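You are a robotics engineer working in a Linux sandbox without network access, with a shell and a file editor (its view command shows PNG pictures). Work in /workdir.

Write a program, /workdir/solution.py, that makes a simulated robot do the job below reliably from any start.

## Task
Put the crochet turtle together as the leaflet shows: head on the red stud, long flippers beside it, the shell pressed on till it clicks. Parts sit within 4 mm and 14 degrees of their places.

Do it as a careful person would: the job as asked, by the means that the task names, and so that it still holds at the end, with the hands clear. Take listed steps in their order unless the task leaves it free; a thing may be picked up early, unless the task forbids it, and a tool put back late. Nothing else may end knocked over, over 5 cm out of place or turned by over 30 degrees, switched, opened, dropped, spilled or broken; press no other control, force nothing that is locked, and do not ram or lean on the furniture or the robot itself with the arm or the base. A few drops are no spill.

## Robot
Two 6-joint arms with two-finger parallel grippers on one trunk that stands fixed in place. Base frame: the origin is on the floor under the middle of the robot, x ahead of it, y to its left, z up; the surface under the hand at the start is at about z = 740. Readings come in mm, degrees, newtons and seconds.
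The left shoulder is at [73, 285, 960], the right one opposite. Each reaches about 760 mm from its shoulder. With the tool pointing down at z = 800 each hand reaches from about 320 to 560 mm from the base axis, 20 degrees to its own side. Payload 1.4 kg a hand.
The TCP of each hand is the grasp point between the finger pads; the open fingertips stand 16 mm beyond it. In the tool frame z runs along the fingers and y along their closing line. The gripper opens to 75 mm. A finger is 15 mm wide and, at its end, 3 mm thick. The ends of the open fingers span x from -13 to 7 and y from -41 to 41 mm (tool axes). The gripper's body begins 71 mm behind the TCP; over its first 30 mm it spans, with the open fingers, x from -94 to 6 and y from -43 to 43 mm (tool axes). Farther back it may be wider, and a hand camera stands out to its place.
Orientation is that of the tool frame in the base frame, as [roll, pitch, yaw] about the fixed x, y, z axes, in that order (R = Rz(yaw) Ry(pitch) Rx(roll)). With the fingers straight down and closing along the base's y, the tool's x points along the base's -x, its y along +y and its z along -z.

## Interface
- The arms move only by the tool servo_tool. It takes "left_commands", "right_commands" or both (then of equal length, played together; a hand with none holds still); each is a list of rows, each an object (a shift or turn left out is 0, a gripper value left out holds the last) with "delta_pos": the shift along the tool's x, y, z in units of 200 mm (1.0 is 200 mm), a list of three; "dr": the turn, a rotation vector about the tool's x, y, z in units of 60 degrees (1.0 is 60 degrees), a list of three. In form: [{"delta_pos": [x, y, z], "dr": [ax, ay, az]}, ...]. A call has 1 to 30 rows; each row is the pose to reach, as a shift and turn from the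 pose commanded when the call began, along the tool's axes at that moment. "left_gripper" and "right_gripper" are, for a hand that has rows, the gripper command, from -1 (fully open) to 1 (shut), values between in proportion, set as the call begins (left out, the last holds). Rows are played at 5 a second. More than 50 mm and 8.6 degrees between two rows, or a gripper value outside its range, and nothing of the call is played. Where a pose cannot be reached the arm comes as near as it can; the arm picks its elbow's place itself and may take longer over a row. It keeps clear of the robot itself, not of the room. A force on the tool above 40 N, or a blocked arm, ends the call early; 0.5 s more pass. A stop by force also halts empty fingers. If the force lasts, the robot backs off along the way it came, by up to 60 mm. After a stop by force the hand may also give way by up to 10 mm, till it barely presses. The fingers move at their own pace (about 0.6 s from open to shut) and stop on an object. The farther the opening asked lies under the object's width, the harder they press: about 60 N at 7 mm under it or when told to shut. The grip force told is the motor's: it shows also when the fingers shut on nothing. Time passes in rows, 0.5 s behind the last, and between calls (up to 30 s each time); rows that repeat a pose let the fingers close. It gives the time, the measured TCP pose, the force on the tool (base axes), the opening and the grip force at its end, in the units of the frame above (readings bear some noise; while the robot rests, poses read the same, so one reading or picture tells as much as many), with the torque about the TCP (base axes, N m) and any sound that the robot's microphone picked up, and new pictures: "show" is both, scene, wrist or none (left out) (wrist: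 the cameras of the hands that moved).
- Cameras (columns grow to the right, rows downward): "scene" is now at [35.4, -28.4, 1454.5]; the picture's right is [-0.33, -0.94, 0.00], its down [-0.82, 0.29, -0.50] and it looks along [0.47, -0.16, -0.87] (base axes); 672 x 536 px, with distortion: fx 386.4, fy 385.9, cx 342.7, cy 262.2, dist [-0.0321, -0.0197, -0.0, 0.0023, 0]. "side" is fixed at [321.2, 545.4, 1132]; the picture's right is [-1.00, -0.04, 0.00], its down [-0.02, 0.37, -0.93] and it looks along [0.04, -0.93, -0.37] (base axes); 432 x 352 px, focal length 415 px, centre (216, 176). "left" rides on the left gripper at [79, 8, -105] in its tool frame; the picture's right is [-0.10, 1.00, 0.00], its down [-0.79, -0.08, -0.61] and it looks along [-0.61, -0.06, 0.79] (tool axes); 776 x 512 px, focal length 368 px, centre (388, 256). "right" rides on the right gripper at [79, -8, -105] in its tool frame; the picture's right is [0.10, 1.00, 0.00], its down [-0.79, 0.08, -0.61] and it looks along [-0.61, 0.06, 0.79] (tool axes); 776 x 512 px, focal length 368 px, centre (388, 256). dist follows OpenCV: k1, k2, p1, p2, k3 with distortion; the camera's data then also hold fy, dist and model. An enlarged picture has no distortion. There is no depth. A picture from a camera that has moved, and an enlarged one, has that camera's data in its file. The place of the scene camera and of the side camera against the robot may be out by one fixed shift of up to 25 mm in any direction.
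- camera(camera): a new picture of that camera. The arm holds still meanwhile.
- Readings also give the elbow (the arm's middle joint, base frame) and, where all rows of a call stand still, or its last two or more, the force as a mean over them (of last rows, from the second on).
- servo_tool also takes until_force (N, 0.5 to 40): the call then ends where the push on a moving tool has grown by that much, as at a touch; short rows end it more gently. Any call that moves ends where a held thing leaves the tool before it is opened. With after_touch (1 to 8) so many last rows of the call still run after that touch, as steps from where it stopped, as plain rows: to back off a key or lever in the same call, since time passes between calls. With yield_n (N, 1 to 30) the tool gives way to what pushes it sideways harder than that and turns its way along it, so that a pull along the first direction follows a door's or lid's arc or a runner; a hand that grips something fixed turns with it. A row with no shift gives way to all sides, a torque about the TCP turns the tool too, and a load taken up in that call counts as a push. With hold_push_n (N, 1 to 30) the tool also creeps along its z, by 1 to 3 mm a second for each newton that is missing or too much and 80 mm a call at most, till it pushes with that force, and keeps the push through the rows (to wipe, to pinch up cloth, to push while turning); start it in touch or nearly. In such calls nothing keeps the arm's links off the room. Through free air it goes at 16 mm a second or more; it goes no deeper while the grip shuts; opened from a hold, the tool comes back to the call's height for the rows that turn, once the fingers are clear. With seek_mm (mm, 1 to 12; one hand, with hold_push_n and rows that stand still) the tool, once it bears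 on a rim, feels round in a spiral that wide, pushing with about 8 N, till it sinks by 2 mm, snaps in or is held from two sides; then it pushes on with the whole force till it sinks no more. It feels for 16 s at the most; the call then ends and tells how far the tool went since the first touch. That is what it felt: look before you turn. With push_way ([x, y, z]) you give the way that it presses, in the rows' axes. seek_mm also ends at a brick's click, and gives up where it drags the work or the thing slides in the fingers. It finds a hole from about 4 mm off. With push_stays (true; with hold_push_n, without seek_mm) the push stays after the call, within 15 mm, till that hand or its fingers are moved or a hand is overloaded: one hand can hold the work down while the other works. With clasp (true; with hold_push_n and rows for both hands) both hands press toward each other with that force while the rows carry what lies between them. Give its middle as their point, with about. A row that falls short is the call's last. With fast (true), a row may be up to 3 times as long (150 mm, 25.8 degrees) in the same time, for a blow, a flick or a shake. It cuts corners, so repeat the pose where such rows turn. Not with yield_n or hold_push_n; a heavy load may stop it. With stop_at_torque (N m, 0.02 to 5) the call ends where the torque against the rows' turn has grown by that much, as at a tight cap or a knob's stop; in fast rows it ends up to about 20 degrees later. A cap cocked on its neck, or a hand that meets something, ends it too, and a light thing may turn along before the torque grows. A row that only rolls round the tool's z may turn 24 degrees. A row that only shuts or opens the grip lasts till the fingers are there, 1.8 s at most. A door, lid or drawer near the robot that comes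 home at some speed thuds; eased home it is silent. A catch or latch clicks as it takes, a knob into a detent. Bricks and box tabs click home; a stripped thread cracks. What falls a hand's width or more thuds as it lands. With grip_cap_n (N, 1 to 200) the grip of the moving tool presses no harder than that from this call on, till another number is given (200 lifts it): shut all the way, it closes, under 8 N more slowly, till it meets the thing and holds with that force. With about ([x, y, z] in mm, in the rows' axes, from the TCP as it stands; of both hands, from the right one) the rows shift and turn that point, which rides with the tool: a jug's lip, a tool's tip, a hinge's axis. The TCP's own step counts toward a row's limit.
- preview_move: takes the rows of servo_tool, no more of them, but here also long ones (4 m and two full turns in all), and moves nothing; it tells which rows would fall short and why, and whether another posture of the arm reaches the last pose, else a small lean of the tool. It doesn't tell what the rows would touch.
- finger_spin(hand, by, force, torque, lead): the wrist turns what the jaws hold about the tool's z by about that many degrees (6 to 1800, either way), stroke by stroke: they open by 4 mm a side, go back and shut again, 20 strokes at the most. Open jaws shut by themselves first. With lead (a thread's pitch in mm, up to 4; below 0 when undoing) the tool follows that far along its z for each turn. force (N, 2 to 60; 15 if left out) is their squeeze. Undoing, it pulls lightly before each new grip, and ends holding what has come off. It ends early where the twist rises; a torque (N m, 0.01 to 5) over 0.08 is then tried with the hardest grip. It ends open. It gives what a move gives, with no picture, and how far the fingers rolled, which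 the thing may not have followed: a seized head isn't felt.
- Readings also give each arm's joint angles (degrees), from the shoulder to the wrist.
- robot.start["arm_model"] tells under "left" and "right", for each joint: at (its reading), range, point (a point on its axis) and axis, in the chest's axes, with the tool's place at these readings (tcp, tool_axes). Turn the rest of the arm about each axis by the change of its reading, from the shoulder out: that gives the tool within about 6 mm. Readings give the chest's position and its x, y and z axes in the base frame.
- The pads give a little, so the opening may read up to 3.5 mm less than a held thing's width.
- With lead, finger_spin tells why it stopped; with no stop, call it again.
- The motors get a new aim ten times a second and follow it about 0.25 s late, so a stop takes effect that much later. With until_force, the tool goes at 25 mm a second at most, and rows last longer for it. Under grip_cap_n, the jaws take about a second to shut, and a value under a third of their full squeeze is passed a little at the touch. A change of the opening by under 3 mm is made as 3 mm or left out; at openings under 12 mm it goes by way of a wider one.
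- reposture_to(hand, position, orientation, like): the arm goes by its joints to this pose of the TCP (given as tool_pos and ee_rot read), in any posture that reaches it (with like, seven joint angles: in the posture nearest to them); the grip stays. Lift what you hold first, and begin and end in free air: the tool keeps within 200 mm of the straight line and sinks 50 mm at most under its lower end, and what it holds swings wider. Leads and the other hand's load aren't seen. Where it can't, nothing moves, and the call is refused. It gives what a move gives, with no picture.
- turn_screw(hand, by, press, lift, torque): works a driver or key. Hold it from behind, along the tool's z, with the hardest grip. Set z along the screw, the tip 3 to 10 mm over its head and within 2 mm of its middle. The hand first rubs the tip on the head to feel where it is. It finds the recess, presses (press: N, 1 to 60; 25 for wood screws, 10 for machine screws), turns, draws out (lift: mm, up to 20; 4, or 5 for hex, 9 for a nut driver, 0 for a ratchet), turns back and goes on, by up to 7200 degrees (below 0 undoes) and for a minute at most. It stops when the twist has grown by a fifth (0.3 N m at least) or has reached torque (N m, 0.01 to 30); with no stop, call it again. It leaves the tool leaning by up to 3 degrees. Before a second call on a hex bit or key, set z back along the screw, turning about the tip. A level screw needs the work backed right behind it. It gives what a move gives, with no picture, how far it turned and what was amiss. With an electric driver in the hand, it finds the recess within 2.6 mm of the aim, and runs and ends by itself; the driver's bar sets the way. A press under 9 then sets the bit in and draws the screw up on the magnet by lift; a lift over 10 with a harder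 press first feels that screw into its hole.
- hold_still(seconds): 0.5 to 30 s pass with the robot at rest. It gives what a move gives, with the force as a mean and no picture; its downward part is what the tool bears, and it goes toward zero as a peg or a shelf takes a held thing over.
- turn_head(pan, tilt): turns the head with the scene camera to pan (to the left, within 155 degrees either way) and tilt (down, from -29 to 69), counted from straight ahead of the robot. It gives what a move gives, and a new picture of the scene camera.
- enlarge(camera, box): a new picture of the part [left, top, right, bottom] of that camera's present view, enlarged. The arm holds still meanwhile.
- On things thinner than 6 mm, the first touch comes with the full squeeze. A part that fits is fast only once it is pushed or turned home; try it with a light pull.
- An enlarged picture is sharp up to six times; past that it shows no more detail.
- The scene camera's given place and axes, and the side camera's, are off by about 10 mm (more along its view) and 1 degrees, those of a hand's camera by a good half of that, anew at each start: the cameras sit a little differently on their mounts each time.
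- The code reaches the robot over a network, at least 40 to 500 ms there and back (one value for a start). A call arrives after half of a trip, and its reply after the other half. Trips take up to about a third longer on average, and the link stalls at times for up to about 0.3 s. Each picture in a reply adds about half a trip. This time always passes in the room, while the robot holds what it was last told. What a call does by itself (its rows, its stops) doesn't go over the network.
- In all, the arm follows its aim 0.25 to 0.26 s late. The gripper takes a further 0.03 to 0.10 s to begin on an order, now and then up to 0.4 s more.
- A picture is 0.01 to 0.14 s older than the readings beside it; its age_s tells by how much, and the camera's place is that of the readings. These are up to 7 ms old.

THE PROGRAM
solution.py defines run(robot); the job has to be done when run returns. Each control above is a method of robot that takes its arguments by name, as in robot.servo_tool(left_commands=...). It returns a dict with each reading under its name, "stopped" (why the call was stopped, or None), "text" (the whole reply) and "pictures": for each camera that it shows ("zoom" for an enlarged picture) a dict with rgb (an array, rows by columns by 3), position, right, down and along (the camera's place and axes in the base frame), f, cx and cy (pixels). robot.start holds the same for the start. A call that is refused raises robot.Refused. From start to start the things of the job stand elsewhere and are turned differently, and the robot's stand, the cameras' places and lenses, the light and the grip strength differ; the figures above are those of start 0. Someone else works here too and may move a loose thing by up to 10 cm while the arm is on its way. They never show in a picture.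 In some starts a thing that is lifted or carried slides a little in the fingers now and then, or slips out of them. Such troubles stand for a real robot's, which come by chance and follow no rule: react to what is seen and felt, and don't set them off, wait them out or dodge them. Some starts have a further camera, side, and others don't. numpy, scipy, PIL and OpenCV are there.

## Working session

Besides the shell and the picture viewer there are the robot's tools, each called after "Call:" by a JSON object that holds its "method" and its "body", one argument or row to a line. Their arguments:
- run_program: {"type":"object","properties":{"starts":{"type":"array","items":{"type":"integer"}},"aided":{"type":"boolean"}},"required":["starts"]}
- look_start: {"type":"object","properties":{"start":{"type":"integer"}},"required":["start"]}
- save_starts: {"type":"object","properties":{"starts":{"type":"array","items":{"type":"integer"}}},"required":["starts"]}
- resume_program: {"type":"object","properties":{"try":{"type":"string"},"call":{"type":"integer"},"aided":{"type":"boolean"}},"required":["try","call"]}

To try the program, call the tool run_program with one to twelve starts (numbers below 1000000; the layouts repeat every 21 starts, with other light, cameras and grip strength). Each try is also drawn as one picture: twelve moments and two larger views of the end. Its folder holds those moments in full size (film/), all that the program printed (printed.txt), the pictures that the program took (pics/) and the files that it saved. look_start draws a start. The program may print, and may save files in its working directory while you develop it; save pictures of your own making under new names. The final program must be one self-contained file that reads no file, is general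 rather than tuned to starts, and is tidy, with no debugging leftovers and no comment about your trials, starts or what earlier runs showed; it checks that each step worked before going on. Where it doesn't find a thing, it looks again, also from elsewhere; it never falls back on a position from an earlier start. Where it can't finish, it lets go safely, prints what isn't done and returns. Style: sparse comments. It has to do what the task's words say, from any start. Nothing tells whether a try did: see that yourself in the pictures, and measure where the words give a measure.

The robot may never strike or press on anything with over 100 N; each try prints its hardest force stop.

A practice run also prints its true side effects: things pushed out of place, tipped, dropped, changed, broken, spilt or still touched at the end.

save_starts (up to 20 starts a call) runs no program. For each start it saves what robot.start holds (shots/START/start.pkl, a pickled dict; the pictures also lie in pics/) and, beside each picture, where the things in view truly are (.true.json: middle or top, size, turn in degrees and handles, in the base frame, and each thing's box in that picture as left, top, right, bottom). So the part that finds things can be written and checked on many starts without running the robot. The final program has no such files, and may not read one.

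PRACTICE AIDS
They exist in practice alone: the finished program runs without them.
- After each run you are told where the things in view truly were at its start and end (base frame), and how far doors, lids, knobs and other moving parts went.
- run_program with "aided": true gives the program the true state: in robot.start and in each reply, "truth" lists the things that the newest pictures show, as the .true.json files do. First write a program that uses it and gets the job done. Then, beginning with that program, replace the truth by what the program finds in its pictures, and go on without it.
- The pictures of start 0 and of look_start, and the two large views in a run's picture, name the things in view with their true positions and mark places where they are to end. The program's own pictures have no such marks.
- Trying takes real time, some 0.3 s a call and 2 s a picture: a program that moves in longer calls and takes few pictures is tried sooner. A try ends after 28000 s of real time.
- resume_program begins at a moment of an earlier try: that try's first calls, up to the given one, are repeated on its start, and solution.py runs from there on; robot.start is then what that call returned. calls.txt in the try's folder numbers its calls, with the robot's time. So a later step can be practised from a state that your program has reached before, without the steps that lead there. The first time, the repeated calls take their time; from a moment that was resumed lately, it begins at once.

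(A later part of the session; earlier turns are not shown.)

Call:
{"method": "run_program", "body": {
  "starts": [31,34,22,33,36,28]
}}

```text
start 31: the program ran to its end; ended at 981 s after 530 calls; force stops 0; side effects: none; picture: runs/019_start31/film.png
truly, at the start (base frame, mm): turtle belly middle [409.0, -110.0, 757.0], turned -155.0 degrees; turtle head middle [241.0, -439.0, 758.0], turned 97.0 degrees; turtle tail middle [401.0, 152.0, 748.0], turned -35.0 degrees; long flipper middle [264.0, 78.0, 749.0], turned 89.0 degrees; short flipper middle [327.0, 32.0, 750.0], turned 95.0 degrees; long flipper middle [342.0, -261.0, 749.0], turned -159.0 degrees; short flipper middle [269.0, -121.0, 750.0], turned -16.0 degrees; turtle shell middle [488.0, -335.0, 770.0], turned -178.0 degrees; leaflet middle [680.0, -202.0, 873.0], turned -91.0 degrees; leaflet middle [689.0, 280.0, 873.0], turned -90.0 degrees; skein middle [365.0, 465.0, 753.0], turned -60.0 degrees
truly, at the end (base frame, mm): turtle belly middle [378.0, -118.0, 757.0], turned 133.0 degrees; turtle head middle [328.0, -66.0, 759.0], turned 134.0 degrees; turtle tail middle [425.0, -167.0, 748.0], turned -46.0 degrees; long flipper middle [393.0, -39.0, 749.0], turned 79.0 degrees; short flipper middle [370.0, -184.0, 750.0], turned -98.0 degrees; long flipper middle [299.0, -127.0, 749.0], turned -174.0 degrees; short flipper middle [446.0, -114.0, 750.0], turned 3.0 degrees; turtle shell middle [378.0, -118.0, 792.0], turned -128.0 degrees; skein middle [365.0, 465.0, 753.0], turned -60.0 degrees; skein middle [445.0, 465.0, 753.0], turned -20.0 degrees
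truly, parts that move: teal kit box right side turns from 90 (shut) to 0 (open) degrees: 0 at the start, 0 to 0 on the way, 0 at the end; teal kit box right front ear turns from 90 (shut) to 0 (open) degrees: -0 at the start, -0 to -0 on the way, -0 at the end; teal kit box right back ear turns from 90 (shut) to 0 (open) degrees: 0 at the start, 0 to 0 on the way, 0 at the end
.4 -0.1 -1.  -1.1]
[495]  inspect ('long', -54) 0.67 0.85 [ 0.6 -0.  -1.6  0.3 -0.6 -1.2]
[495]  inspect ('short', 130) 0.67 0.83 [-0.4  0.3 -1.1 -1.7 -1.2 -2. ]
[495]  inspect ('short', -130) 0.67 0.74 [ 0.7 -0.1 -0.7 -0.3 -0.6 -0.3]
[495]  inspect ('tail', 180) 0.67 0.75 [-0.4 -0.1 -0.1 -1.5  0.3  0.2]
[495]  travel right 1 0 18
[497]  sight right shell 0.63 [-4.  -5.1 -0.4 -0.4  0.9  0.1] z -0.4 tilt 0.9
[499]  sight right shell 0.67 [ 0.2 -0.4 -0.3  0.1  0.1 -0.2] z -0.6 tilt 1.0
[501]  at grasp [ 0.5 -1.   0.7 -0.1  0.2  0.1] [-2.4, 0.3, -0.8]
[502]  gripped 26.7 [-0.6 -0.7  0.6 -0.2  0.2  0.2]
[504]    load 0.69 [-0.2 -0.4  0.2 -0.  -0.4 -0.1] 26.7
[504]  travel right 3 0 30
[507]    load 0.64 [ 0.3 -0.  -0.3  0.1 -0.6 -0.1] 26.7
[507]   shell 0.73 belly [-0.3 -0.4  0.4 -0.1  0.1  0.1] rel [  1.6  -0.   54.4  -0.1  -0.3 -84. ]
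[510]    load 0.63 [-0.   0.1 -0.   0.1  0.1 -0.2] 26.7
[510]   shell 0.78 belly [-0.4 -0.1 -0.2 -0.   0.1 -0. ] rel [  1.2   0.4  44.1  -0.5  -0.3 -83.8]
[512]    load 0.62 [ 0.   0.  -0.   0.1 -0.   0.1] 26.7
[512]   shell 0.74 belly [-0.1  0.4 -0.3 -0.   0.   0. ] rel [  1.   -0.5  40.2  -0.4  -0.3 -83.6]
[512]    step [-0.3  1.  40.2] [ 0.4 -0.6  1.4] [0.4, -0.2, 0.1]
[514]    load 0.65 [-0.   0.  -0.   0.1  0.  -0. ] 26.7
[514]   shell 0.79 belly [-0.9  0.3  0.1  0.1 -0.  -0.2] rel [  0.9  -0.2  36.9  -0.4  -0.4 -83.5]
[514]    step [-0.5  0.7 36.9] [ 0.4 -0.5  1.8] [0.9, -0.4, 1.0]
[516]    load 0.62 [-0.   0.   0.   0.1  0.   0. ] 26.7
[516]   shell 0.79 belly [-0.3 -0.2 -0.1 -0.   0.  -0.1] rel [  0.9   0.3  34.9  -0.2  -0.4 -83.4]
[516]    step [-0.9  0.4 34.9] [ 0.7 -0.9  1.2] [0.0, 0.2, 0.1]
[518]    load 0.62 [-0.   0.   0.   0.1  0.1 -0. ] 26.7
[518]   shell 0.76 belly [ 1.  -0.1 -0.1 -0.  -0.   0.1] rel [  0.1   0.   32.2  -0.2  -0.3 -83.4]
[518]    step [-0.1 -0.  32.2] [ 1.4 -1.6  1.2] [0.0, -0.5, 1.4]
[520]    load 0.61 [ 0.   0.  -0.   0.  -0.  -0.1] 26.7
[520]   shell 0.78 belly [-1.2  0.1  0.  -0.   0.  -0.1] rel [ -0.3  -0.3  29.6  -0.2  -0.4 -83.4]
[520]    step [ 0.5 -0.1 29.6] [ 0.2 -0.6  0.9] [-2.2, -0.5, 2.8]
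[521]   press [-0.6 -0.7 26. ] [-0.5, -0.7, 1.5] False
[522]   press [-0.2 -0.5 23.7] [1.0, 1.2, 1.5] False
[523]   press [-0.4 -0.1 22.9] [1.5, 0.3, 4.3] False
[524]   press [-0.3 -0.1 22.6] [-1.4, -0.1, 6.1] False
[525] HEARD snap
[525]   press [-0.2  0.2 22.1] [-0.7, -0.4, 7.3] True
[529]  closed 0.60 0.74 [ -0.1   0.8  22.8   0.7   0.2 -82.3]
[529]  travel right 1 0 30
The turtle is finished.

start 34: the program ran to its end; ended at 713 s after 504 calls; force stops 0; side effects: none; picture: runs/019_start34/film.png
truly, at the start (base frame, mm): turtle belly middle [489.0, 31.0, 757.0], turned 173.0 degrees; turtle head middle [395.0, -187.0, 758.0], turned 69.0 degrees; turtle tail middle [326.0, -64.0, 748.0], turned -11.0 degrees; long flipper middle [320.0, 186.0, 749.0], turned 0.0 degrees; short flipper middle [429.0, 189.0, 750.0], turned -8.0 degrees; long flipper middle [508.0, -122.0, 749.0], turned -45.0 degrees; short flipper middle [310.0, 99.0, 750.0], turned -108.0 degrees; turtle shell middle [529.0, -248.0, 770.0], turned -2.0 degrees; leaflet middle [732.0, -63.0, 873.0], turned -89.0 degrees; skein middle [415.0, 565.0, 753.0], turned -60.0 degrees
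truly, at the end (base frame, mm): turtle belly middle [380.0, -18.0, 757.0], turned -73.0 degrees; turtle head middle [400.0, -86.0, 759.0], turned -75.0 degrees; turtle tail middle [361.0, 47.0, 748.0], turned 107.0 degrees; long flipper middle [330.0, -81.0, 749.0], turned -129.0 degrees; short flipper middle [319.0, 9.0, 750.0], turned 156.0 degrees; long flipper middle [456.0, -43.0, 749.0], turned -17.0 degrees; short flipper middle [417.0, 38.0, 750.0], turned 55.0 degrees; turtle shell middle [380.0, -18.0, 792.0], turned 137.0 degrees
 -0.1  0.  -0.1  0.  -0. ] 27.0
[476]   shell 0.77 belly [ 0.2 -0.7 -0.1 -0.   0.1 -0.1] rel [  0.1   0.5  44.    0.6  -0.7 112.5]
[478]    load 0.64 [-0.  -0.  -0.  -0.  -0.   0.2] 27.0
[478]   shell 0.73 belly [-0.3  0.7  0.1  0.  -0.1  0.1] rel [  0.7   0.9  43.7   0.5  -0.9 112.7]
[478]    step [ 1.3 -0.5 43.6] [-1.7 -0.2 -2.6] [0.0, 0.5, 0.1]
[480]    load 0.63 [-0. -0. -0. -0.  0.  0.] 27.0
[480]   shell 0.71 belly [ 0.4 -0.3 -0.  -0.  -0.1 -0. ] rel [ -1.3  -0.7  38.6   0.6  -0.6 112.8]
[480]    step [-0.8  1.1 38.6] [-1.  -0.6 -0.3] [1.3, 0.1, 0.8]
[482]    load 0.62 [ 0.  -0.   0.  -0.  -0.  -0.2] 27.0
[482]   shell 0.69 belly [-0.2 -0.   0.   0.   0.1  0. ] rel [ -1.1  -0.5  38.2   0.6  -0.6 112.6]
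[482]    step [-0.6  0.8 38.2] [-0.4 -1.6 -0.4] [-1.1, 2.3, 0.2]
[484]    load 0.64 [-0.  -0.  -0.  -0.   0.   0.1] 27.0
[484]   shell 0.73 belly [ 0.  -0.3  0.1 -0.  -0.  -0. ] rel [ -0.1  -0.4  37.5   0.5  -0.7 112.6]
[484]    step [-0.2 -0.1 37.5] [ 0.1 -1.5 -0.4] [-1.4, 1.2, -0.3]
[486]    load 0.63 [ 0.  -0.   0.  -0.  -0.  -0.1] 27.0
[486]   shell 0.71 belly [-0.2  0.5  0.   0.  -0.   0. ] rel [  1.1   0.2  35.7   0.5  -0.8 112.6]
[486]    step [ 0.8 -1.  35.7] [-0.9 -0.9 -1.3] [0.8, 0.3, -0.5]
[488]    load 0.61 [-0.  -0.   0.  -0.1  0.  -0.2] 27.0
[488]   shell 0.75 belly [ 0.1  0.2  0.1  0.  -0.  -0. ] rel [ -0.5  -0.8  33.3   0.6  -0.6 112.4]
[488]    step [-0.7  0.2 33.3] [-0.6 -1.   0.5] [1.2, -1.4, 0.5]
[490]    load 0.62 [ 0.  -0.  -0.1 -0.   0.  -0.1] 26.8
[490]   shell 0.72 belly [ 0.  -0.1 -0.2 -0.  -0.   0. ] rel [  0.1  -0.6  33.    0.5  -0.7 112.3]
[490]    step [-0.4 -0.2 33. ] [-0.1 -0.8 -1.9] [-0.3, 0.5, 0.1]
[492]    load 0.62 [ 0.  -0.  -0.  -0.  -0.1  0. ] 26.8
[492]   shell 0.71 belly [-0.3  0.  -0.2 -0.1  0.   0. ] rel [  0.7  -0.2  31.2   0.5  -0.8 112.3]
[492]    step [ 0.2 -0.7 31.2] [-0.2 -0.4 -2.7] [0.3, 0.6, 0.5]
[494]    load 0.59 [-0.2  0.   0.2  0.   0.2  0.2] 26.8
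[494]   shell 0.70 belly [-0.2  0.   0.1 -0.   0.  -0. ] rel [  0.   -0.8  27.    0.3  -0.7 112.5]
[494]    step [-0.6 -0.3 27. ] [ 0.2 -0.4 -1.2] [-2.5, 2.5, 0.8]
[495]   press [ 0.2 -0.2 24.1] [0.3, 0.9, 0.5] False
[496]   press [ 0.2 -0.4 23.6] [2.2, -1.4, 3.6] False
[497]   press [ 0.  -0.7 22.7] [1.5, -0.7, 4.9] False
[498]   press [ 0.3 -0.7 22.1] [1.1, -0.9, 7.1] False
[499] HEARD snap
[499]   press [-0.1 -0.6 21.8] [1.5, -0.8, 8.5] True
[503]  closed 0.66 0.61 [ -0.5  -1.7  23.6  -0.8   1.2 118.6]
[503]  travel left 1 0 30
The turtle is finished.

start 22: the program ran to its end; ended at 690 s after 489 calls; force stops 0; side effects: none; picture: runs/019_start22/film.png
truly, at the start (base frame, mm): turtle belly middle [456.0, -68.0, 757.0], turned -135.0 degrees; turtle head middle [335.0, -282.0, 758.0], turned 17.0 degrees; turtle tail middle [599.0, 19.0, 748.0], turned 90.0 degrees; long flipper middle [320.0, 16.0, 749.0], turned 68.0 degrees; short flipper middle [416.0, 101.0, 750.0], turned 40.0 degrees; long flipper middle [418.0, -301.0, 749.0], turned -94.0 degrees; short flipper middle [308.0, -84.0, 750.0], turned -177.0 degrees; turtle shell middle [529.0, -371.0, 770.0], turned -76.0 degrees
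truly, at the end (base frame, mm): turtle belly middle [392.0, -105.0, 757.0], turned -34.0 degrees; turtle head middle [452.0, -144.0, 759.0], turned -32.0 degrees; turtle tail middle [336.0, -68.0, 748.0], turned 147.0 degrees; long flipper middle [467.0, -78.0, 749.0], turned 20.0 degrees; short flipper middle [328.0, -124.0, 750.0], turned -164.0 degrees; long flipper middle [396.0, -185.0, 749.0], turned -87.0 degrees; short flipper middle [384.0, -39.0, 750.0], turned 97.0 degrees; turtle shell middle [392.0, -105.0, 792.0], turned 105.0 degrees; skein middle [415.0, 465.0, 753.0], turned -60.0 degrees; skein middle [495.0, 465.0, 753.0], turned -20.0 degrees
truly, parts that move: teal kit box right side turns from 90 (shut) to 0 (open) degrees: 0 at the start, 0 to 0 on the way, 0 at the end; teal kit box right front ear turns from 90 (shut) to 0 (open) degrees: -0 at the start, -0 to -0 on the way, -0 at the end
]
[453]  inspect ('short', -130) 0.59 0.60 [ 0.2 -0.5 -0.7  0.3  0.1 -0.7]
[453]  inspect ('tail', 180) 0.59 0.69 [ 0.1 -0.2 -0.4 -0.1  0.8 -0.3]
[453]  travel right 1 0 19
[455]  sight right shell 0.58 [ 3.8  1.2 -1.1  0.6  1.  -7.5] z -1.1 tilt 1.1
[457]  sight right shell 0.61 [-0.2  0.8 -0.5  0.  -0.2 -0.2] z -1.5 tilt 1.0
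[459]  at grasp [ 0.1 -0.3  0.5 -0.1 -0.1  0.1] [0.8, -0.6, 0.2]
[460]  gripped 26.3 [ 0.2 -0.1  0.5 -0.2 -0.1  0.4]
[462]    load 0.57 [-0.5  0.6  0.1 -0.1 -0.4 -0. ] 26.3
[462]  travel right 5 0 33
[465]    load 0.64 [ 0.3 -0.4 -0.2 -0.8 -0.4  0.1] 26.3
[465]   shell 0.73 belly [ 0.3  0.2  0.5  0.1 -0.   0. ] rel [ -0.3  -1.4  55.1  -0.2  -0.5 122.2]
[468]    load 0.62 [ 0.   0.  -0.   0.  -0.   0.2] 26.3
[468]   shell 0.70 belly [-0.2 -0.2 -0.4 -0.   0.  -0. ] rel [  0.2   1.1  44.1  -0.3  -0.6 123.1]
[470]    load 0.63 [-0.   0.  -0.   0.1  0.1  0.1] 26.3
[470]   shell 0.76 belly [-0.2 -0.   0.   0.1 -0.  -0. ] rel [  0.2   1.1  41.9  -0.3  -0.6 123.2]
[470]    step [ 0.8  0.6 41.9] [-0.5 -0.7 -0.7] [0.5, 1.2, 1.0]
[472]    load 0.61 [-0.   0.  -0.   0.1  0.  -0. ] 26.3
[472]   shell 0.71 belly [ 0.5 -0.7  0.1 -0.   0.  -0.1] rel [ -0.7  -0.6  38.4  -0.3  -0.3 123.2]
[472]    step [-0.9 -0.4 38.4] [0.  0.4 0. ] [-4.3, -1.9, -0.7]
[474]    load 0.59 [-0.   0.  -0.  -0.   0.1 -0.1] 26.3
[474]   shell 0.74 belly [ 0.5  0.1 -0.4 -0.   0.  -0. ] rel [ -0.6  -0.5  36.1  -0.4  -0.2 123.3]
[474]    step [-0.7 -0.3 36.1] [ 0.1  0.8 -0.1] [-4.1, -2.2, 0.1]
[476]    load 0.61 [ 0.  -0.   0.  -0.  -0.1  0.1] 26.3
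[476]   shell 0.71 belly [-0.3  0.1  0.2  0.   0.  -0. ] rel [ -0.1   0.6  33.4  -0.3  -0.5 123.4]
[476]    step [ 0.3  0.4 33.4] [ 0.   0.3 -0.4] [-1.1, -0.7, 0.2]
[478]    load 0.6 [ 0.  -0.   0.  -0.1 -0.1 -0. ] 26.3
[478]   shell 0.73 belly [-0.   0.   0.1  0.   0.  -0. ] rel [  0.1   0.9  32.3  -0.3  -0.7 123.3]
[478]    step [ 0.6  0.5 32.3] [-0.4 -0.2 -2.2] [-0.1, 0.1, 1.0]
[480]    load 0.58 [-0.   0.   0.   0.   0.   0.3] 26.3
[480]   shell 0.72 belly [-0.1 -0.  -0.  -0.   0.   0.1] rel [  0.1   0.9  28.1  -0.3  -0.8 123.7]
[480]    step [ 0.6  0.5 28.1] [-1.1 -0.8 -0.7] [0.3, 1.0, 0.4]
[481]   press [-0.2  0.2 23.8] [0.6, 1.0, 0.1] False
[482]   press [ 0.2 -0.4 22.8] [0.6, 0.8, 3.7] False
[483]   press [-0.2 -0.2 22.2] [-0.4, -0.7, 5.6] False
[484] HEARD snap
[484]   press [ 0.   0.2 21.4] [2.3, 0.3, 7.5] True
[488]  closed 0.58 0.70 [ -0.1  -0.3  22.6   0.    0.7 123.6]
[488]  travel right 1 0 34
The turtle is finished.

start 33: the program ran to its end; ended at 345 s after 225 calls; force stops 0; side effects: none; picture: runs/019_start33/film.png
truly, at the start (base frame, mm): turtle belly middle [412.0, -49.0, 757.0], turned -71.0 degrees; turtle head middle [249.0, -235.0, 758.0], turned 37.0 degrees; turtle tail middle [463.0, 189.0, 748.0], turned -8.0 degrees; long flipper middle [379.0, 231.0, 749.0], turned -83.0 degrees; short flipper middle [492.0, 95.0, 750.0], turned 142.0 degrees; long flipper middle [351.0, -262.0, 749.0], turned -73.0 degrees; short flipper middle [275.0, 66.0, 750.0], turned 172.0 degrees; turtle shell middle [481.0, -290.0, 770.0], turned 106.0 degrees; leaflet middle [689.0, -80.0, 873.0], turned -90.0 degrees; skein middle [365.0, 565.0, 753.0], turned -60.0 degrees; skein middle [445.0, 565.0, 753.0], turned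 -20.0 degrees; leaflet middle [689.0, 380.0, 873.0], turned -90.0 degrees; skein middle [525.0, 565.0, 753.0], turned 20.0 degrees
truly, at the end (base frame, mm): turtle belly middle [397.0, -44.0, 757.0], turned -76.0 degrees; turtle head middle [413.0, -114.0, 759.0], turned -77.0 degrees; turtle tail middle [463.0, 189.0, 748.0], turned -8.0 degrees; long flipper middle [375.0, -33.0, 764.0], turned -108.0 degrees; short flipper middle [492.0, 95.0, 750.0], turned 142.0 degrees; long flipper middle [472.0, -69.0, 749.0], turned -14.0 degrees; short flipper middle [275.0, 66.0, 750.0], turned 172.0 degrees; turtle shell middle [481.0, -290.0, 770.0], turned 106.0 degrees
truly, parts that move: teal kit box right side turns from 90 (shut) to 0 (open) degrees: 0 at the start, 0 to 0 on the way, 0 at the end; teal kit box right front ear turns from 90 (shut) to 0 (open) degrees: -0 at the start, -0 to -0 on the way, -0 at the end
0, False) [357. 135.] 90 None
[177]  travel left 1 0 7
[180]  sight left long 0.79 [15.1 16.8 -4.7 45.4 -5.5  0.7] z 13.3 tilt 45.8
[182]  sight left long 0.85 [ 0.4 -0.  -0.2 -0.1 -0.2  0.3] z 13.2 tilt 45.7
[183]  at grasp [ -0.    0.3 -18.7   0.2   0.1  -0.2] [-0.8, 2.9, 7.8]
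Trouble: the fingers didn't get round the long flipper
[184]  travel left 1 0 28
[189] survey [('belly', [406.0, -49.0], -77), ('shell', [492.0, -300.0], 0), ('short', [522.0, 73.0], 142), ('short', [311.0, 59.0], 173), ('tail', [444.0, 188.0], -9), ('long', [406.0, -4.0], -107)] [('head', 0), ('long', 54)]
[189] seat costs [[1.9, 0.0, inf, inf], [inf, inf, 0.0, 0.0]]
[189] MOVE left ('long', 0, -15, 0, False) [292. -62.] -120 None
[189]  travel left 1 0 23
[191]  sight left long 0.77 [ 3.2  7.7 -7.  45.  -8.9  0.1] z 11.0 tilt 45.8
[193]  sight left long 0.75 [ 0.6 -0.7  0.1 -0.6  0.   0.1] z 10.6 tilt 45.2
[199]  at grasp [ -4.3   1.2 -17.   -1.5   1.1  -0.6] [-6.6, 7.5, 28.8]
Trouble: the fingers didn't get round the long flipper
[200]  travel left 3 0 28
[205] survey [('belly', [406.0, -49.0], -76), ('shell', [492.0, -299.0], 0), ('short', [522.0, 73.0], 142), ('short', [311.0, 59.0], 173), ('tail', [444.0, 188.0], -9), ('long', [406.0, -5.0], -108)] [('head', 0), ('long', 54)]
[205] seat costs [[2.0, 0.0, inf, inf], [inf, inf, 0.0, 0.0]]
[205] MOVE right ('long', 180, -15, 0, False) [267. -37.] -90 None
[205]  travel right 1 0 44
[207]  sight right long 0.74 [-11.3 -24.7  -6.3  43.5  -3.3   1.9] z 11.7 tilt 43.6
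[209]  sight right long 0.81 [ 1.9  0.6  1.3  0.4 -0.3  0.6] z 13.2 tilt 44.0
[211]  at grasp [ -0.2  -0.1 -16.7   0.3   0.9   0.3] [-2.7, -2.7, 6.6]
Trouble: the fingers didn't get round the long flipper
[212]  travel right 1 0 32
[216] survey [('belly', [399.0, -42.0], -76), ('shell', [481.0, -289.0], 0), ('short', [305.0, 66.0], 172), ('short', [513.0, 79.0], 142), ('long', [398.0, 5.0], -107), ('tail', [437.0, 194.0], -9)] [('head', 0), ('long', 54)]
[216] seat costs [[1.3, 0.0, inf, inf], [inf, inf, 0.0, 0.0]]
[216] MOVE left ('long', 0, 0, 0, False) [261. -25.] -90 None
[216]  travel left 1 0 10
[219]  sight left long 0.73 [ 9.6 18.3 -6.9 44.5 -9.8 -0.2] z 11.1 tilt 45.6
[221]  sight left long 0.74 [ 0.9 -0.7  0.8 -0.5  0.3 -0.3] z 11.3 tilt 45.0
[222]  at grasp [  0.1   0.4 -18.9  -0.1   0.1  -0.2] [-2.3, 2.5, 7.1]
Trouble: the fingers didn't get round the long flipper
[223]  travel left 1 0 28
Not fitted: long flipper, short flipper, short flipper, tail, shell

start 36: the program ran to its end; ended at 796 s after 550 calls; force stops 0; side effects: none; picture: runs/019_start36/film.png
truly, at the start (base frame, mm): turtle belly middle [460.0, -18.0, 757.0], turned 2.0 degrees; turtle head middle [340.0, -276.0, 758.0], turned -102.0 degrees; turtle tail middle [569.0, 130.0, 748.0], turned -85.0 degrees; long flipper middle [385.0, 250.0, 749.0], turned -92.0 degrees; short flipper middle [457.0, 103.0, 750.0], turned 23.0 degrees; long flipper middle [426.0, -201.0, 749.0], turned -103.0 degrees; short flipper middle [341.0, 29.0, 750.0], turned -84.0 degrees; turtle shell middle [533.0, -259.0, 770.0], turned 91.0 degrees
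truly, at the end (base frame, mm): turtle belly middle [379.0, -37.0, 757.0], turned -85.0 degrees; turtle head middle [387.0, -109.0, 759.0], turned -83.0 degrees; turtle tail middle [373.0, 30.0, 748.0], turned 95.0 degrees; long flipper middle [318.0, -90.0, 749.0], turned -139.0 degrees; short flipper middle [324.0, 1.0, 750.0], turned 146.0 degrees; long flipper middle [447.0, -78.0, 749.0], turned -30.0 degrees; short flipper middle [427.0, 9.0, 750.0], turned 43.0 degrees; turtle shell middle [379.0, -37.0, 792.0], turned 52.0 degrees; skein middle [415.0, 515.0, 753.0], turned -60.0 degrees
truly, parts that move: teal kit box right front ear turns from 90 (shut) to 0 (open) degrees: -0 at the start, -0 to -0 on the way, -0 at the end; teal kit box right side turns from 90 (shut) to 0 (open) degrees: 0 at the start, 0 to 0 on the way, 0 at the end; teal kit box right back ear turns from 90 (shut) to 0 (open) degrees: 0 at the start, 0 to 0 on the way, 0 at the end
0.1  0.1 -0.2  1.  -0.2  0.1]
[511]  inspect ('tail', 180) 0.66 0.86 [ 0.4 -0.  -0.7  0.6 -0.6 -0.8]
[511]  travel right 1 0 16
[513]  sight right shell 0.63 [ 1.7 -4.8 -0.4 -0.5  1.  -5.2] z -0.4 tilt 1.2
[515]  sight right shell 0.66 [ 0.4 -0.3 -0.7 -0.1 -0.1  0.2] z -1.1 tilt 1.1
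[518]  at grasp [ 0.1  0.1  0.   0.1 -0.2 -0.2] [1.1, 0.3, 0.7]
[519]  gripped 26.7 [ 0.5  0.2  0.4  0.1  0.  -0.1]
[521]    load 0.66 [-0.6 -0.1 -0.   0.2 -0.  -0.1] 26.7
[521]  travel right 5 0 19
[524]    load 0.61 [ 0.4  0.3 -0.2  0.6 -0.8 -0.1] 26.4
[524]   shell 0.66 belly [-1.3 -0.6  0.2  0.  -0.   0.2] rel [  1.2   0.6  53.9   0.5  -0.2 104.8]
[528]    load 0.61 [-0.  -0.  -0.1 -0.1  0.2 -0.1] 26.4
[528]   shell 0.72 belly [ 0.  -0.5 -0.2  0.  -0.   0. ] rel [  0.1  -0.3  41.8   0.2  -0.6 104.8]
[530]    load 0.59 [ 0.   0.   0.   0.  -0.1 -0.2] 26.4
[530]   shell 0.72 belly [-0.2  0.3 -0.1 -0.   0.  -0. ] rel [ -0.9   0.3  40.3   0.4  -0.7 104.7]
[530]    step [ 0.4  0.7 40.3] [-0.5 -0.8 -1.2] [0.1, 0.0, -0.5]
[532]    load 0.61 [-0.2 -0.1  0.  -0.3  0.5 -0. ] 26.4
[532]   shell 0.70 belly [ 0.  -0.1 -0.1  0.   0.1 -0. ] rel [  0.   -1.1  35.9  -0.4  -0.7 104.7]
[532]    step [-1.  -0.4 35.9] [ 0.3 -0.8  0.5] [0.7, 0.6, -0.2]
[534]    load 0.6 [ 0.   0.  -0.   0.1 -0.2  0. ] 26.4
[534]   shell 0.73 belly [ 0.4 -0.  -0.  -0.  -0.1 -0. ] rel [  0.   -1.2  35.5  -0.3  -0.7 104.7]
[534]    step [-1.  -0.3 35.5] [ 1.3 -0.1  0.4] [-2.0, -2.1, 0.0]
[536]    load 0.58 [-0.  -0.   0.  -0.   0.   0.1] 26.4
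[536]   shell 0.72 belly [0.2 0.1 0.3 0.  0.  0. ] rel [ -0.3  -0.6  34.1  -0.4  -0.7 104.8]
[536]    step [-0.6  0.  34.1] [1.8 0.1 1. ] [-1.8, -1.4, -0.8]
[538]    load 0.59 [ 0.1  0.1 -0.   0.1 -0.2 -0. ] 26.4
[538]   shell 0.70 belly [ 0.1  0.2 -0.2  0.   0.  -0.1] rel [ -0.7  -0.2  33.1  -0.1  -0.7 104.8]
[538]    step [-0.1  0.4 33.1] [ 1.8 -0.1 -0.6] [-1.3, -0.9, 0.7]
[540]    load 0.58 [ 0.   0.1  0.   0.1 -0.2 -0. ] 26.4
[540]   shell 0.69 belly [ 0.1  0.4 -0.1  0.1 -0.1  0. ] rel [ -0.6   0.1  30.4   0.2  -0.8 104.7]
[540]    step [ 0.1  0.5 30.4] [ 1.5 -0.5 -0.6] [0.1, -0.5, -0.3]
[541]   press [ 0.2  0.4 27.3] [-0.3, -0.8, 0.9] False
[542]   press [-0.   0.3 23.6] [-0.4, -0.4, 2.5] False
[543]   press [-0.   0.  22.9] [2.2, 2.1, 3.8] False
[544]   press [-0.2  0.2 22.3] [1.9, 0.9, 5.5] False
[545] HEARD snap
[545]   press [-0.4  0.1 22. ] [3.7, 2.7, 8.3] True
[549]  closed 0.63 0.68 [ 0.4 -0.7 23.1 -0.5  0.2 98.3]
[549]  travel right 1 0 29
The turtle is finished.

start 28: the program ran to its end; ended at 708 s after 458 calls; force stops 0; side effects: none; picture: runs/019_start28/film.png
truly, at the start (base frame, mm): turtle belly middle [533.0, -202.0, 757.0], turned -88.0 degrees; turtle head middle [366.0, -393.0, 758.0], turned -66.0 degrees; turtle tail middle [593.0, -86.0, 748.0], turned -165.0 degrees; long flipper middle [550.0, 29.0, 749.0], turned 95.0 degrees; short flipper middle [489.0, -36.0, 750.0], turned 85.0 degrees; long flipper middle [387.0, -241.0, 749.0], turned 65.0 degrees; short flipper middle [366.0, -93.0, 750.0], turned 10.0 degrees; turtle shell middle [596.0, -429.0, 770.0], turned -63.0 degrees
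truly, at the end (base frame, mm): turtle belly middle [394.0, -148.0, 757.0], turned -36.0 degrees; turtle head middle [451.0, -191.0, 758.0], turned -39.0 degrees; turtle tail middle [405.0, -164.0, 759.0], turned 28.0 degrees; long flipper middle [387.0, -227.0, 749.0], turned -101.0 degrees; short flipper middle [328.0, -160.0, 750.0], turned -174.0 degrees; long flipper middle [431.0, -8.0, 749.0], turned 121.0 degrees; short flipper middle [392.0, -80.0, 750.0], turned 89.0 degrees; turtle shell middle [596.0, -429.0, 770.0], turned -63.0 degrees; skein middle [465.0, 415.0, 753.0], turned -60.0 degrees; skein middle [545.0, 415.0, 753.0], turned -20.0 degrees; teal kit box right front ear middle [404.0, 510.0, 741.0], turned to -0.0 degrees (shut 90.0, open 0.0)
truly, parts that move: teal kit box right front ear turns from 90 (shut) to 0 (open) degrees: -0 at the start, -0 to -0 on the way, -0 at the end; teal kit box right back ear turns from 90 (shut) to 0 (open) degrees: 0 at the start, 0 to 0 on the way, 0 at the end; teal kit box right side turns from 90 (shut) to 0 (open) degrees: 0 at the start, 0 to 0 on the way, 0 at the end
[[inf, inf], [0.0, 0.7]]
[412] MOVE right ('long', 0, 0, 0, False) [455. -38.] 120 None
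[412]  travel right 1 0 8
[414]  sight right long 0.7 [-2.2 -0.9  0.5 -0.1 -0.4  0.8] z 0.5 tilt 0.4
[416]  sight right long 0.69 [-0.3 -0.5 -0.7  0.3  0.  -0.2] z -0.3 tilt 0.4
[418]  at grasp [ 0.1  0.1 -0.4 -0.  -0.2 -0.2] [0.0, 0.8, 0.1]
[419]  gripped 31.0 [ 0.6  0.   0.5 -0.   0.  -0.2]
[421]    load 0.79 [-0.4 -0.9  0.4  0.2  0.2  1.3] 31.0
[421]  travel right 5 0 20
[424]    load 0.94 [ 0.1  0.  -0.1 -0.  -0.1 -0.1] 31.0
[427]  set down [-0.   0.9 -1.  -0.  -0.1 -0.1] [-3.3, -2.4, 3.1]
[429]  travel right 1 0 30
[433] survey [('belly', [399.0, -142.0], -36), ('shell', [605.0, -427.0], 0), ('long', [456.0, -36.0], 122), ('tail', [397.0, -177.0], 32)] [('head', 0), ('long', -54), ('short', 130), ('short', -130)]
[433] seat costs [[inf, inf], [0.3, 0.7]]
[433] MOVE right ('tail', 0, 0, 0, False) [ 330. -238.] -90 None
[433]  travel right 1 0 25
[435]  sight right tail 0.6 [ -6.9  11.6 -14.5   7.2  -8.4  -3.8] z 3.5 tilt 11.0
[437]  sight right tail 0.48 [-0.   0.4 -0.2 -0.4 -1.  -0.1] z 3.4 tilt 11.5
[438]  at grasp [  0.6  -0.4 -22.8   0.1   0.2  -0.2] [-4.1, -1.1, 10.0]
Trouble: the fingers didn't get round the tail
[439]  travel right 1 0 30
[442] survey [('belly', [399.0, -142.0], -36), ('shell', [605.0, -427.0], 0), ('long', [456.0, -36.0], 122), ('tail', [395.0, -174.0], 28)] [('head', 0), ('long', -54), ('short', 130), ('short', -130)]
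[442] seat costs [[inf, inf], [0.3, 1.4]]
[442] MOVE right ('tail', 0, -30, 0, False) [ 455. -288.] 0 None
[442]  travel right 1 0 35
[444]  sight right tail 0.4 [ -9.2   4.9 -13.6  -2.1  -9.2   0.6] z 4.4 tilt 9.4
[446]  sight right tail 0.34 [-2.7  0.7  0.8 -0.1  0.1 -0.4] z 4.7 tilt 9.4
Trouble: the tail isn't where it was seen
[447]  travel right 1 0 30
[451] survey [('belly', [395.0, -145.0], -41), ('shell', [601.0, -429.0], 0), ('long', [452.0, -39.0], 122), ('tail', [390.0, -178.0], 29)] [('head', 0), ('long', -54), ('short', 130), ('short', -130)]
[451] seat costs [[inf, inf], [0.0, 1.4]]
[451] MOVE right ('tail', 0, -15, 0, False) [ 453. -273.] -60 None
[451]  travel right 1 0 49
[453]  sight right tail 0.5 [  0.7   8.4 -17.1   7.2 -11.   -1.4] z 0.9 tilt 13.2
[455]  sight right tail 0.41 [-0.4  0.4 -0.8  0.  -0.3 -0.1] z 0.1 tilt 13.4
[456]  at grasp [ -1.2  -0.1 -25.5  -0.3   0.5  -0.3] [-7.3, -2.9, 16.2]
Trouble: the fingers didn't get round the tail
[457]  travel right 1 0 30
Not fitted: long flipper, tail, shell
```

```bash
cd /workdir && cat src/a_shapes.py src/b_vision.py
```

```text
"""Assembles the crochet turtle: head, long flippers, short flippers, tail, shell.

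The head camera surveys the table. Every grasp and every fit is steered by a hand
camera, in whose pictures the outlines of small 3D models are matched.
Lengths are in mm, angles in degrees, poses are 4 x 4 matrices.
"""
from collections import Counter, namedtuple
from itertools import product

import cv2
import numpy as np
from numpy.linalg import inv, norm
from scipy import ndimage
from scipy.spatial import ConvexHull
from scipy.spatial.transform import Rotation

TABLE = 740.0
FLOOR, STUD_TOP, STUD_RING, RIM_TOP = 10.2, 21.1, 40.0, 21.7
SEATS = [("head", 0), ("long", 54), ("long", -54), ("short", 130), ("short", -130), ("tail", 180)]
NAMES = dict(belly="belly", head="head", long="long flipper", short="short flipper", tail="tail", shell="shell")


class Trouble(Exception):
    pass


# Geometry

def frame(R=None, p=(0, 0, 0)):
    T = np.eye(4)
    T[:3, :3] = np.eye(3) if R is None else R
    T[:3, 3] = p
    return T


def rot(v):
    return cv2.Rodrigues(np.radians(np.asarray(v, float)))[0]


def rotvec(T):
    return Rotation.from_matrix(T[:3, :3]).as_rotvec(degrees=True)


def shift(x=0, y=0, z=0):
    return frame(None, (x, y, z))


def turn(x=0, y=0, z=0):
    return frame(rot([x, y, z]))


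def flat(x, y, yaw, z=TABLE):
    return frame(rot([0, 0, yaw]), (x, y, z))


def apply(T, points):
    """Points moved by a pose, or by each of a stack of poses."""
    return np.asarray(points) @ T[..., :3, :3].swapaxes(-1, -2) + (T[:3, 3] if T.ndim == 2 else T[:, None, :3, 3])


def yaw_of(T):
    return np.degrees(np.arctan2(T[1, 0], T[0, 0]))


def tilt_of(T):
    return np.degrees(np.arccos(np.clip(T[2, 2], -1, 1)))


def wrap(angle):
    return (angle + 180) % 360 - 180


def level(T):
    return flat(T[0, 3], T[1, 3], yaw_of(T))


# Models: sets of convex pieces. A tint is log brightness, log green/red, log blue/green.

TINTS = dict(wood=(-0.5, -0.42, -0.62), green=(-0.8, 0.35, -1.3), red=(-0.8, -1.7, 0.0),
             grey=(0.0, -0.1, -0.15), white=(0.05, -0.1, -0.15), top=(0.3, -0.1, -0.15),
             hole=(-0.5, -0.15, -0.2), cream=(0.0, -0.17, -0.38), red_hole=(-1.1, -1.5, -0.1),
             teal=(-1.1, 1.0, -0.15), yellow=(-0.4, -0.4, -1.4), pink=(-0.6, -1.7, 0.7),
             dark=(-3.5, -0.1, -0.1))
TINT_NAMES, TINT_TABLE = list(TINTS), np.array(list(TINTS.values()))


class Model:
    def __init__(self, pieces):
        self.tints = [TINT_NAMES.index(tint) for tint, _ in pieces]
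        self.corners = [points for _, points in pieces]
        self.planes = [np.unique(ConvexHull(v).equations.round(6), axis=0) for v in self.corners]


def lathe(profile, x=0, y=0, n=20, arc=None):
    a = np.radians(np.linspace(*arc, n) if arc else np.arange(n) * 360 / n)
    return np.concatenate([np.c_[x + r * np.cos(a), y + r * np.sin(a), np.full(n, z)] for r, z in profile])


def disc(r, z, x=0, y=0, n=20):
    return lathe([(r, z - 0.3), (r, z + 0.03)], x, y, n)


def bar(x0, x1, half, z0, z1):
    return np.array([(x, y, z) for x in (x0, x1) for y in (-half, half) for z in (z0, z1)], float)


def seat_pose(angle):
    return turn(z=angle) @ shift(x=STUD_RING)


def belly_model():
    pieces = [("cream", lathe([(55.7, 0), (60, 2.8), (60, FLOOR - 0.05)], n=48)), ("grey", disc(52, FLOOR, n=48)),
              ("white", lathe([(10.5, FLOOR), (10.5, 23)])), ("white", lathe([(5.2, 23), (5.2, 33), (3.8, 35)])),
              ("top", disc(3.8, 35))]
    rim = [(51.9, FLOOR), (51.9, 20.1), (54.7, RIM_TOP), (57.5, RIM_TOP), (60, 20.1), (60, FLOOR - 0.1)]
    angles = sorted(angle % 360 for _, angle in SEATS)
    for angle, following in zip(angles, angles[1:] + [360]):
        x, y = seat_pose(angle)[:2, 3]
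        r = 4.0 if angle else 4.8
        pieces.append(("white" if angle else "red", lathe([(r, FLOOR), (r, 18.5), (r - 1.2, STUD_TOP)], x, y)))
        if angle:
            pieces.append(("top", disc(r - 1.15, STUD_TOP, x, y)))
        ends = np.linspace(angle + 9.35, following - 9.35, 5)
        pieces += [("cream", lathe(rim, n=3, arc=arc)) for arc in zip(ends, ends[1:])]
    return Model(pieces)


def limb_model(end, half, high, middle, power, blunt, taper, red=False):
    """The origin lies on the table under the eyelet, with x towards the crocheted body."""
    u = -np.cos(np.linspace(0.06, np.pi - 0.06, 21))[:, None]
    a = np.radians(np.arange(0, 360, 18))
    girth = (1 - abs(u) ** power) ** (1 / blunt) * (1 + taper * u - 0.03 * u * u)
    x = 23.2 + (u + 1) / 2 * (end - 23.2) + 0 * a
    body = np.stack([x, half * girth * np.cos(a), np.maximum(middle + high * girth * np.sin(a), 0)], -1)
    outer, inner, tab, tint = (9.6, 5.7, 6.25, "red") if red else (8.6, 4.38, 6.5, "white")
    low, top = 10.9, 17.1
    pieces = [("green", body.reshape(-1, 3)), (tint, lathe([(outer, low), (outer, top)], n=28)),
              (tint, bar(inner + 1, 31.8, tab, low, top)), ("red_hole" if red else "hole", disc(inner, top + 0.05))]
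    if not red:
        pieces += [("top", disc(outer + 0.01, top, n=28)), ("top", bar(inner + 1, 31.81, 6.51, top - 0.3, top + 0.03))]
    return Model(pieces)


def shell_model():
    dome = [(60.3, 0), (60.3, 3.8), (59.5, 11), (52.1, 21.2), (43.7, 26.9), (30.4, 33.5), (9, 39.4)]
    pieces = [("teal", lathe(dome, n=48)), ("pink", lathe([(11.8, 38.5), (13.5, 43.8), (14.8, 54.8), (9, 60.6)]))]
    for r, z in (60.1, 3.8), (45.9, 25.6):
        cord = [(r + 2.4 * np.cos(b), z + 2.4 * np.sin(b)) for b in np.radians(np.arange(0, 360, 45))]
        pieces += [("yellow", lathe(cord, n=3, arc=(a, a + 20))) for a in range(0, 360, 20)]
    return Model(pieces)


def finger_sections(opening):
    sections = [(-6.2, 6.0, 0.1, 2.7, 12.5), (-28, 5.8, 0.8, 7.5, -13.5), (-51.5, 6.3, 2.4, 23.9, -53.6)]
    one = np.array([[(back, inner, z), (front, inner, z), (front, outer, z), (back + 5, outer, z)]
                    for back, front, inner, outer, z in sections]) + [0, opening / 2, 0]
    return one, one * [1, -1, 1]


def finger_model(opening):
    return Model([("dark", f[i:i + 2].reshape(-1, 3)) for f in finger_sections(opening) for i in (0, 1)])


MODELS = dict(belly=belly_model(), shell=shell_model(),
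              head=limb_model(73.6, 21.25, 24.0, 13.5, 1.85, 3.26, 0, red=True),
              long=limb_model(88.7, 15.75, 11.5, 7.9, 2.23, 3.25, -0.15),
              short=limb_model(62.8, 15.25, 12.2, 8.2, 2.07, 2.99, 0),
              tail=limb_model(65.0, 9.1, 7.95, 8.0, 2.13, 3.22, -0.53))


# Matching models to pictures

class View:
    def __init__(self, picture, pose):
        self.pose, self.back = pose, inv(pose)
        self.f, self.centre = picture["f"], np.array([picture["cx"], picture["cy"]]) - 0.5
        self.size = np.array(picture["rgb"].shape[1::-1])
        self.rgb = cv2.GaussianBlur(picture["rgb"].astype(np.float32), (0, 0), 1.0) + 4

    def project(self, T, points):
        P = apply(self.back @ T, points)
        return P[..., :2] / np.maximum(P[..., 2:], 1) * self.f + self.centre, P[..., 2]

    def inside(self, pixels):
        return ((pixels > 4) & (pixels < self.size - 5)).all(-1)

    def sample(self, pixels):
        pixels = pixels.astype(np.float32)
        return cv2.remap(self.rgb, pixels[..., 0], pixels[..., 1], cv2.INTER_LINEAR, borderMode=cv2.BORDER_REPLICATE)

    def cast(self, things, pixels):
        """Depth and tint of the nearest piece at each pixel."""
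        depth, seen = np.full(len(pixels), 1e9), np.zeros(len(pixels), int)
        rays = np.c_[(pixels - self.centre) / self.f, np.ones(len(pixels))]
        for model, T in things:
            eye = inv(T) @ self.pose
            for corners, planes, tint in zip(model.corners, model.planes, model.tints):
                q = self.project(T, corners)[0]
                i = np.flatnonzero(((pixels >= q.min(0)) & (pixels <= q.max(0))).all(1))
                if len(i):
                    slope = rays[i] @ eye[:3, :3].T @ planes[:, :3].T
                    t = -(planes @ eye[:, 3]) / (slope + 1e-12)
                    near, far = np.where(slope < 0, t, 0).max(1), np.where(slope >= 0, t, 1e9).min(1)
                    hit = (near < far) & (near < depth[i])
                    depth[i[hit]], seen[i[hit]] = near[hit], tint
        return depth, seen

    def outline(self, model, T, others):
        """Visible edge points of a model, their normals in the picture and the change of tint across them."""
        found = []
        for corners, tint in zip(model.corners, model.tints):
            q, depth = self.project(T, corners)
            a = cv2.convexHull(q.astype(np.float32), returnPoints=False)[:, 0]
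            b = np.roll(a, -1)
            side = q[b] - q[a]
            length = norm(side, axis=1) + 1e-9
            run = np.r_[0, np.cumsum(length)]
            count = int(np.clip(run[-1] * depth.mean() / self.f / 1.2, 0, 400)) + 4
            s = (np.arange(count) + 0.5) / count * run[-1]
            i = np.searchsorted(run, s) - 1
            t = ((s - run[i]) / length[i])[:, None]
            found.append(np.c_[corners[a[i]] * (1 - t) + corners[b[i]] * t,
                               side[i, ::-1] * [1, -1] / length[i, None], np.full(count, tint)])
        found = np.concatenate(found)
        found = found[self.inside(self.project(T, found[:, :3])[0])]
        points, normals, own = found[:, :3], found[:, 3:5], found[:, 5]
        q, depth = self.project(T, points)
        nudge = normals * 0.45 * self.f / depth[:, None]
        behind, seen = self.cast([(model, T), *others], np.r_[q - nudge, q + nudge])
        inner, outer = seen.reshape(2, -1)
        change = TINT_TABLE[inner] - TINT_TABLE[outer]
        keep = (inner == own) & (norm(change, axis=1) > 0.1) & (behind[len(q):] > depth - 1)
        keep &= outer != TINT_NAMES.index("dark")
        return points[keep], normals[keep], change[keep]

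    def edges(self, T, points, normals, change, reach):
        """The best matching edge within reach of each point, and how clear it is."""
        q, depth = self.project(T, points)
        scale = self.f / depth.mean()
        pitch = max(0.5, reach * scale / 24)
        k = int(reach * scale / pitch) + 4
        s = np.arange(-k, k + 1) * pitch
        line = q[:, None] + normals[:, None] * s[:, None]
        aside = normals[:, None, ::-1] * [1, -1] * 0.35 * scale
        colours = (self.sample(line) + self.sample(line + aside) + self.sample(line - aside)) / 3
        if reach < 2:
            # The tint's logarithm would shift a blurred edge towards its dark side.
            colours = np.exp(colours / colours.mean(1, keepdims=True))
        p = np.einsum("nsc,nc->ns", tint_of(colours), edge_filter(change))
        d, s = p[:, :-4] + p[:, 1:-3] - p[:, 3:-1] - p[:, 4:], s[2:-2]
        i, j = np.arange(len(d)), np.argmax(d[:, 1:-1] * (1 - 0.4 * (s[1:-1] / s[-1]) ** 2), 1) + 1
        a, b, c = d[i, j - 1], d[i, j], d[i, j + 1]
        at = s[j] + pitch * np.clip(0.5 * (a - c) / np.minimum(a - 2 * b + c, -1e-6), -0.5, 0.5)
        return q + normals * at[:, None], (b >= np.maximum(a, c)) * np.clip(3 * b - 0.2, 0, 1)

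    def fit(self, model, T, reaches=(3, 2, 1.2, 0.8), slack=(20, 20, 20, 5, 5, 20), others=()):
        """Refines a pose; the score is the share of the outline that lies on edges."""
        first, prior = T, 1 / np.array(slack, float) ** 2
        for reach in reaches:
            points, normals, change = self.outline(model, T, others)
            if len(points) < 40:
                return first, 0.0
            goal, clear = self.edges(T, points, normals, change, reach)
            for step in range(6):
                q, depth = self.project(T, points)
                mm = depth.mean() / self.f
                miss = ((goal - q) * normals).sum(1) * mm
                pull = np.c_[normals * self.f, -(normals * (q - self.centre)).sum(1)] / depth[:, None]
                pull = pull @ (self.back @ T)[:3, :3] * mm
                J = np.c_[pull, np.radians(np.cross(points, pull))]
                spread = reach * max(0.15, 0.6 ** (step + 1))
                weight = clear / (1 + (miss / spread) ** 2) ** 2 / spread ** 2 / 6
                home = inv(T) @ first
                x = np.linalg.solve(J.T @ (J * weight[:, None]) + np.diag(prior),
                                    J.T @ (weight * miss) + prior * np.r_[home[:3, 3], rotvec(home)])
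                T = T @ frame(rot(x[3:]), x[:3])
        return T, float(np.mean(clear * (abs(miss) < max(0.4, 0.8 * mm))))

    def scan(self, model, T, span, others):
        """The three likeliest poses within a span of T, sliding and turning a little on the table."""
        points, normals, change = (a[::3] for a in self.outline(model, T, others))
        if len(points) < 15:
            return [T]
        middle, steps = points.mean(0), np.arange(-span, span + 1, 2.5)
        poses = np.array([T @ shift(*middle) @ turn(z=yaw) @ shift(*-middle) for yaw in (-6, 0, 6)])
        poses = (np.array([shift(x, y) for x, y in product(steps, steps)])[:, None] @ poses).reshape(-1, 4, 4)
        q, depth = self.project(poses, points)
        aside = normals * 2 * self.f / depth.mean()
        match = ((tint_of(self.sample(q - aside)) - tint_of(self.sample(q + aside))) * edge_filter(change)).sum(-1)
        score, best = np.clip(match, -0.3, 0.6).mean(1), []
        for _ in range(3):
            best.append(poses[score.argmax()])
            score[norm((poses - best[-1])[:, :2, 3], axis=1) < 8] = -1
        return best

    def search(self, model, T, span, others=(), slack=(20, 20, 20, 2, 2, 20)):
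        """As fit, for a part that may be a span away."""
        best = T, 0.0
        for T in self.scan(model, T, span, others) if span else [T]:
            if span:
                T, _ = self.fit(model, T, (6, 4), np.minimum(slack, (20, 20, 8, slack[3] / 2, slack[4] / 2, 10)), others)
            best = max(best, self.fit(model, T, (4, 2.5, 1.5, 0.9), slack, others), key=by_score)
            if best[1] > 0.55:
                break
        return best


def by_score(found):
    return found[1]


def tint_of(rgb):
    return np.log(np.stack([rgb.mean(-1), rgb[..., 1] / rgb[..., 0], rgb[..., 2] / rgb[..., 1]], -1))


def edge_filter(change):
    """Weights that turn an expected change of tint into 1, going by colour where there is any."""
    coloured = norm(change[:, 1:], axis=1) > 0.15
    change = change * np.where(coloured[:, None], [0.15, 1, 1], [1, 0.3, 0.3])
    return change / (change ** 2).sum(1)[:, None]


def told_pose(picture):
    axes = np.c_[picture["right"], picture["down"], picture["along"]]
    return frame(Rotation.from_matrix(axes).as_matrix(), picture["position"])


def zoom(robot, camera, whole, points):
    """An enlarged picture that takes in the given points (camera axes) as far as the view allows."""
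    size = np.array(whole["rgb"].shape[1::-1])
    q = points[:, :2] / np.maximum(points[:, 2:], 20) * whole["f"] + [whole["cx"], whole["cy"]]
    q = np.clip(q, 0, size)
    half = size / 2 * np.clip((np.ptp(q, axis=0) / size).max(), 0.17, 1)
    middle = np.clip((q.min(0) + q.max(0)) / 2, half, size - half)
    box = [int(round(v)) for v in np.r_[middle - half, middle + half]]
    return robot.enlarge(camera=camera, box=box)["pictures"]["zoom"]


class Calibration:
    """A Kalman filter for an arm's joint offsets and the places of the things that its camera has sighted.

    Things lie level on the table and stay put, so each sighting tells something about the arm.
    """

    def __init__(self):
        self.x = np.zeros(6)
        self.cov = np.diag(np.square([0.7, 1, 1, 1.8, 1.8, 3]))
        self.marks = {}

    @property
    def offsets(self):
        return self.x[:6]

    def forget(self, name):
        self.marks.pop(name, None)

    def mark(self, name, T):
        self.marks[name] = np.arange(3) + len(self.x)
        self.x = np.r_[self.x, T[:2, 3], yaw_of(T)]
        self.cov = np.pad(self.cov, (0, 3))
        self.cov[-3:, -3:] = np.eye(3) * 1e4

    def update(self, name, T, J, noise):
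        """J tells how the offsets shift and turn the sighted pose T."""
        for _ in range(2):
            if name not in self.marks:
                self.mark(name, T)
            x, y, yaw = self.x[self.marks[name]]
            miss = np.r_[x - T[0, 3], y - T[1, 3], TABLE - T[2, 3], np.degrees([T[1, 2], -T[0, 2]]),
                         wrap(yaw - yaw_of(T))]
            H = np.pad(J, ((0, 0), (0, len(self.x) - 6)))
            H[[0, 1, 5], self.marks[name]] = -1
            S = H @ self.cov @ H.T + np.diag(np.square(noise))
            if miss @ np.linalg.solve(S, miss) < 25:
                gain = self.cov @ H.T @ inv(S)
                self.x, self.cov = self.x + gain @ miss, self.cov - gain @ S @ gain.T
                return
            self.forget(name)
```

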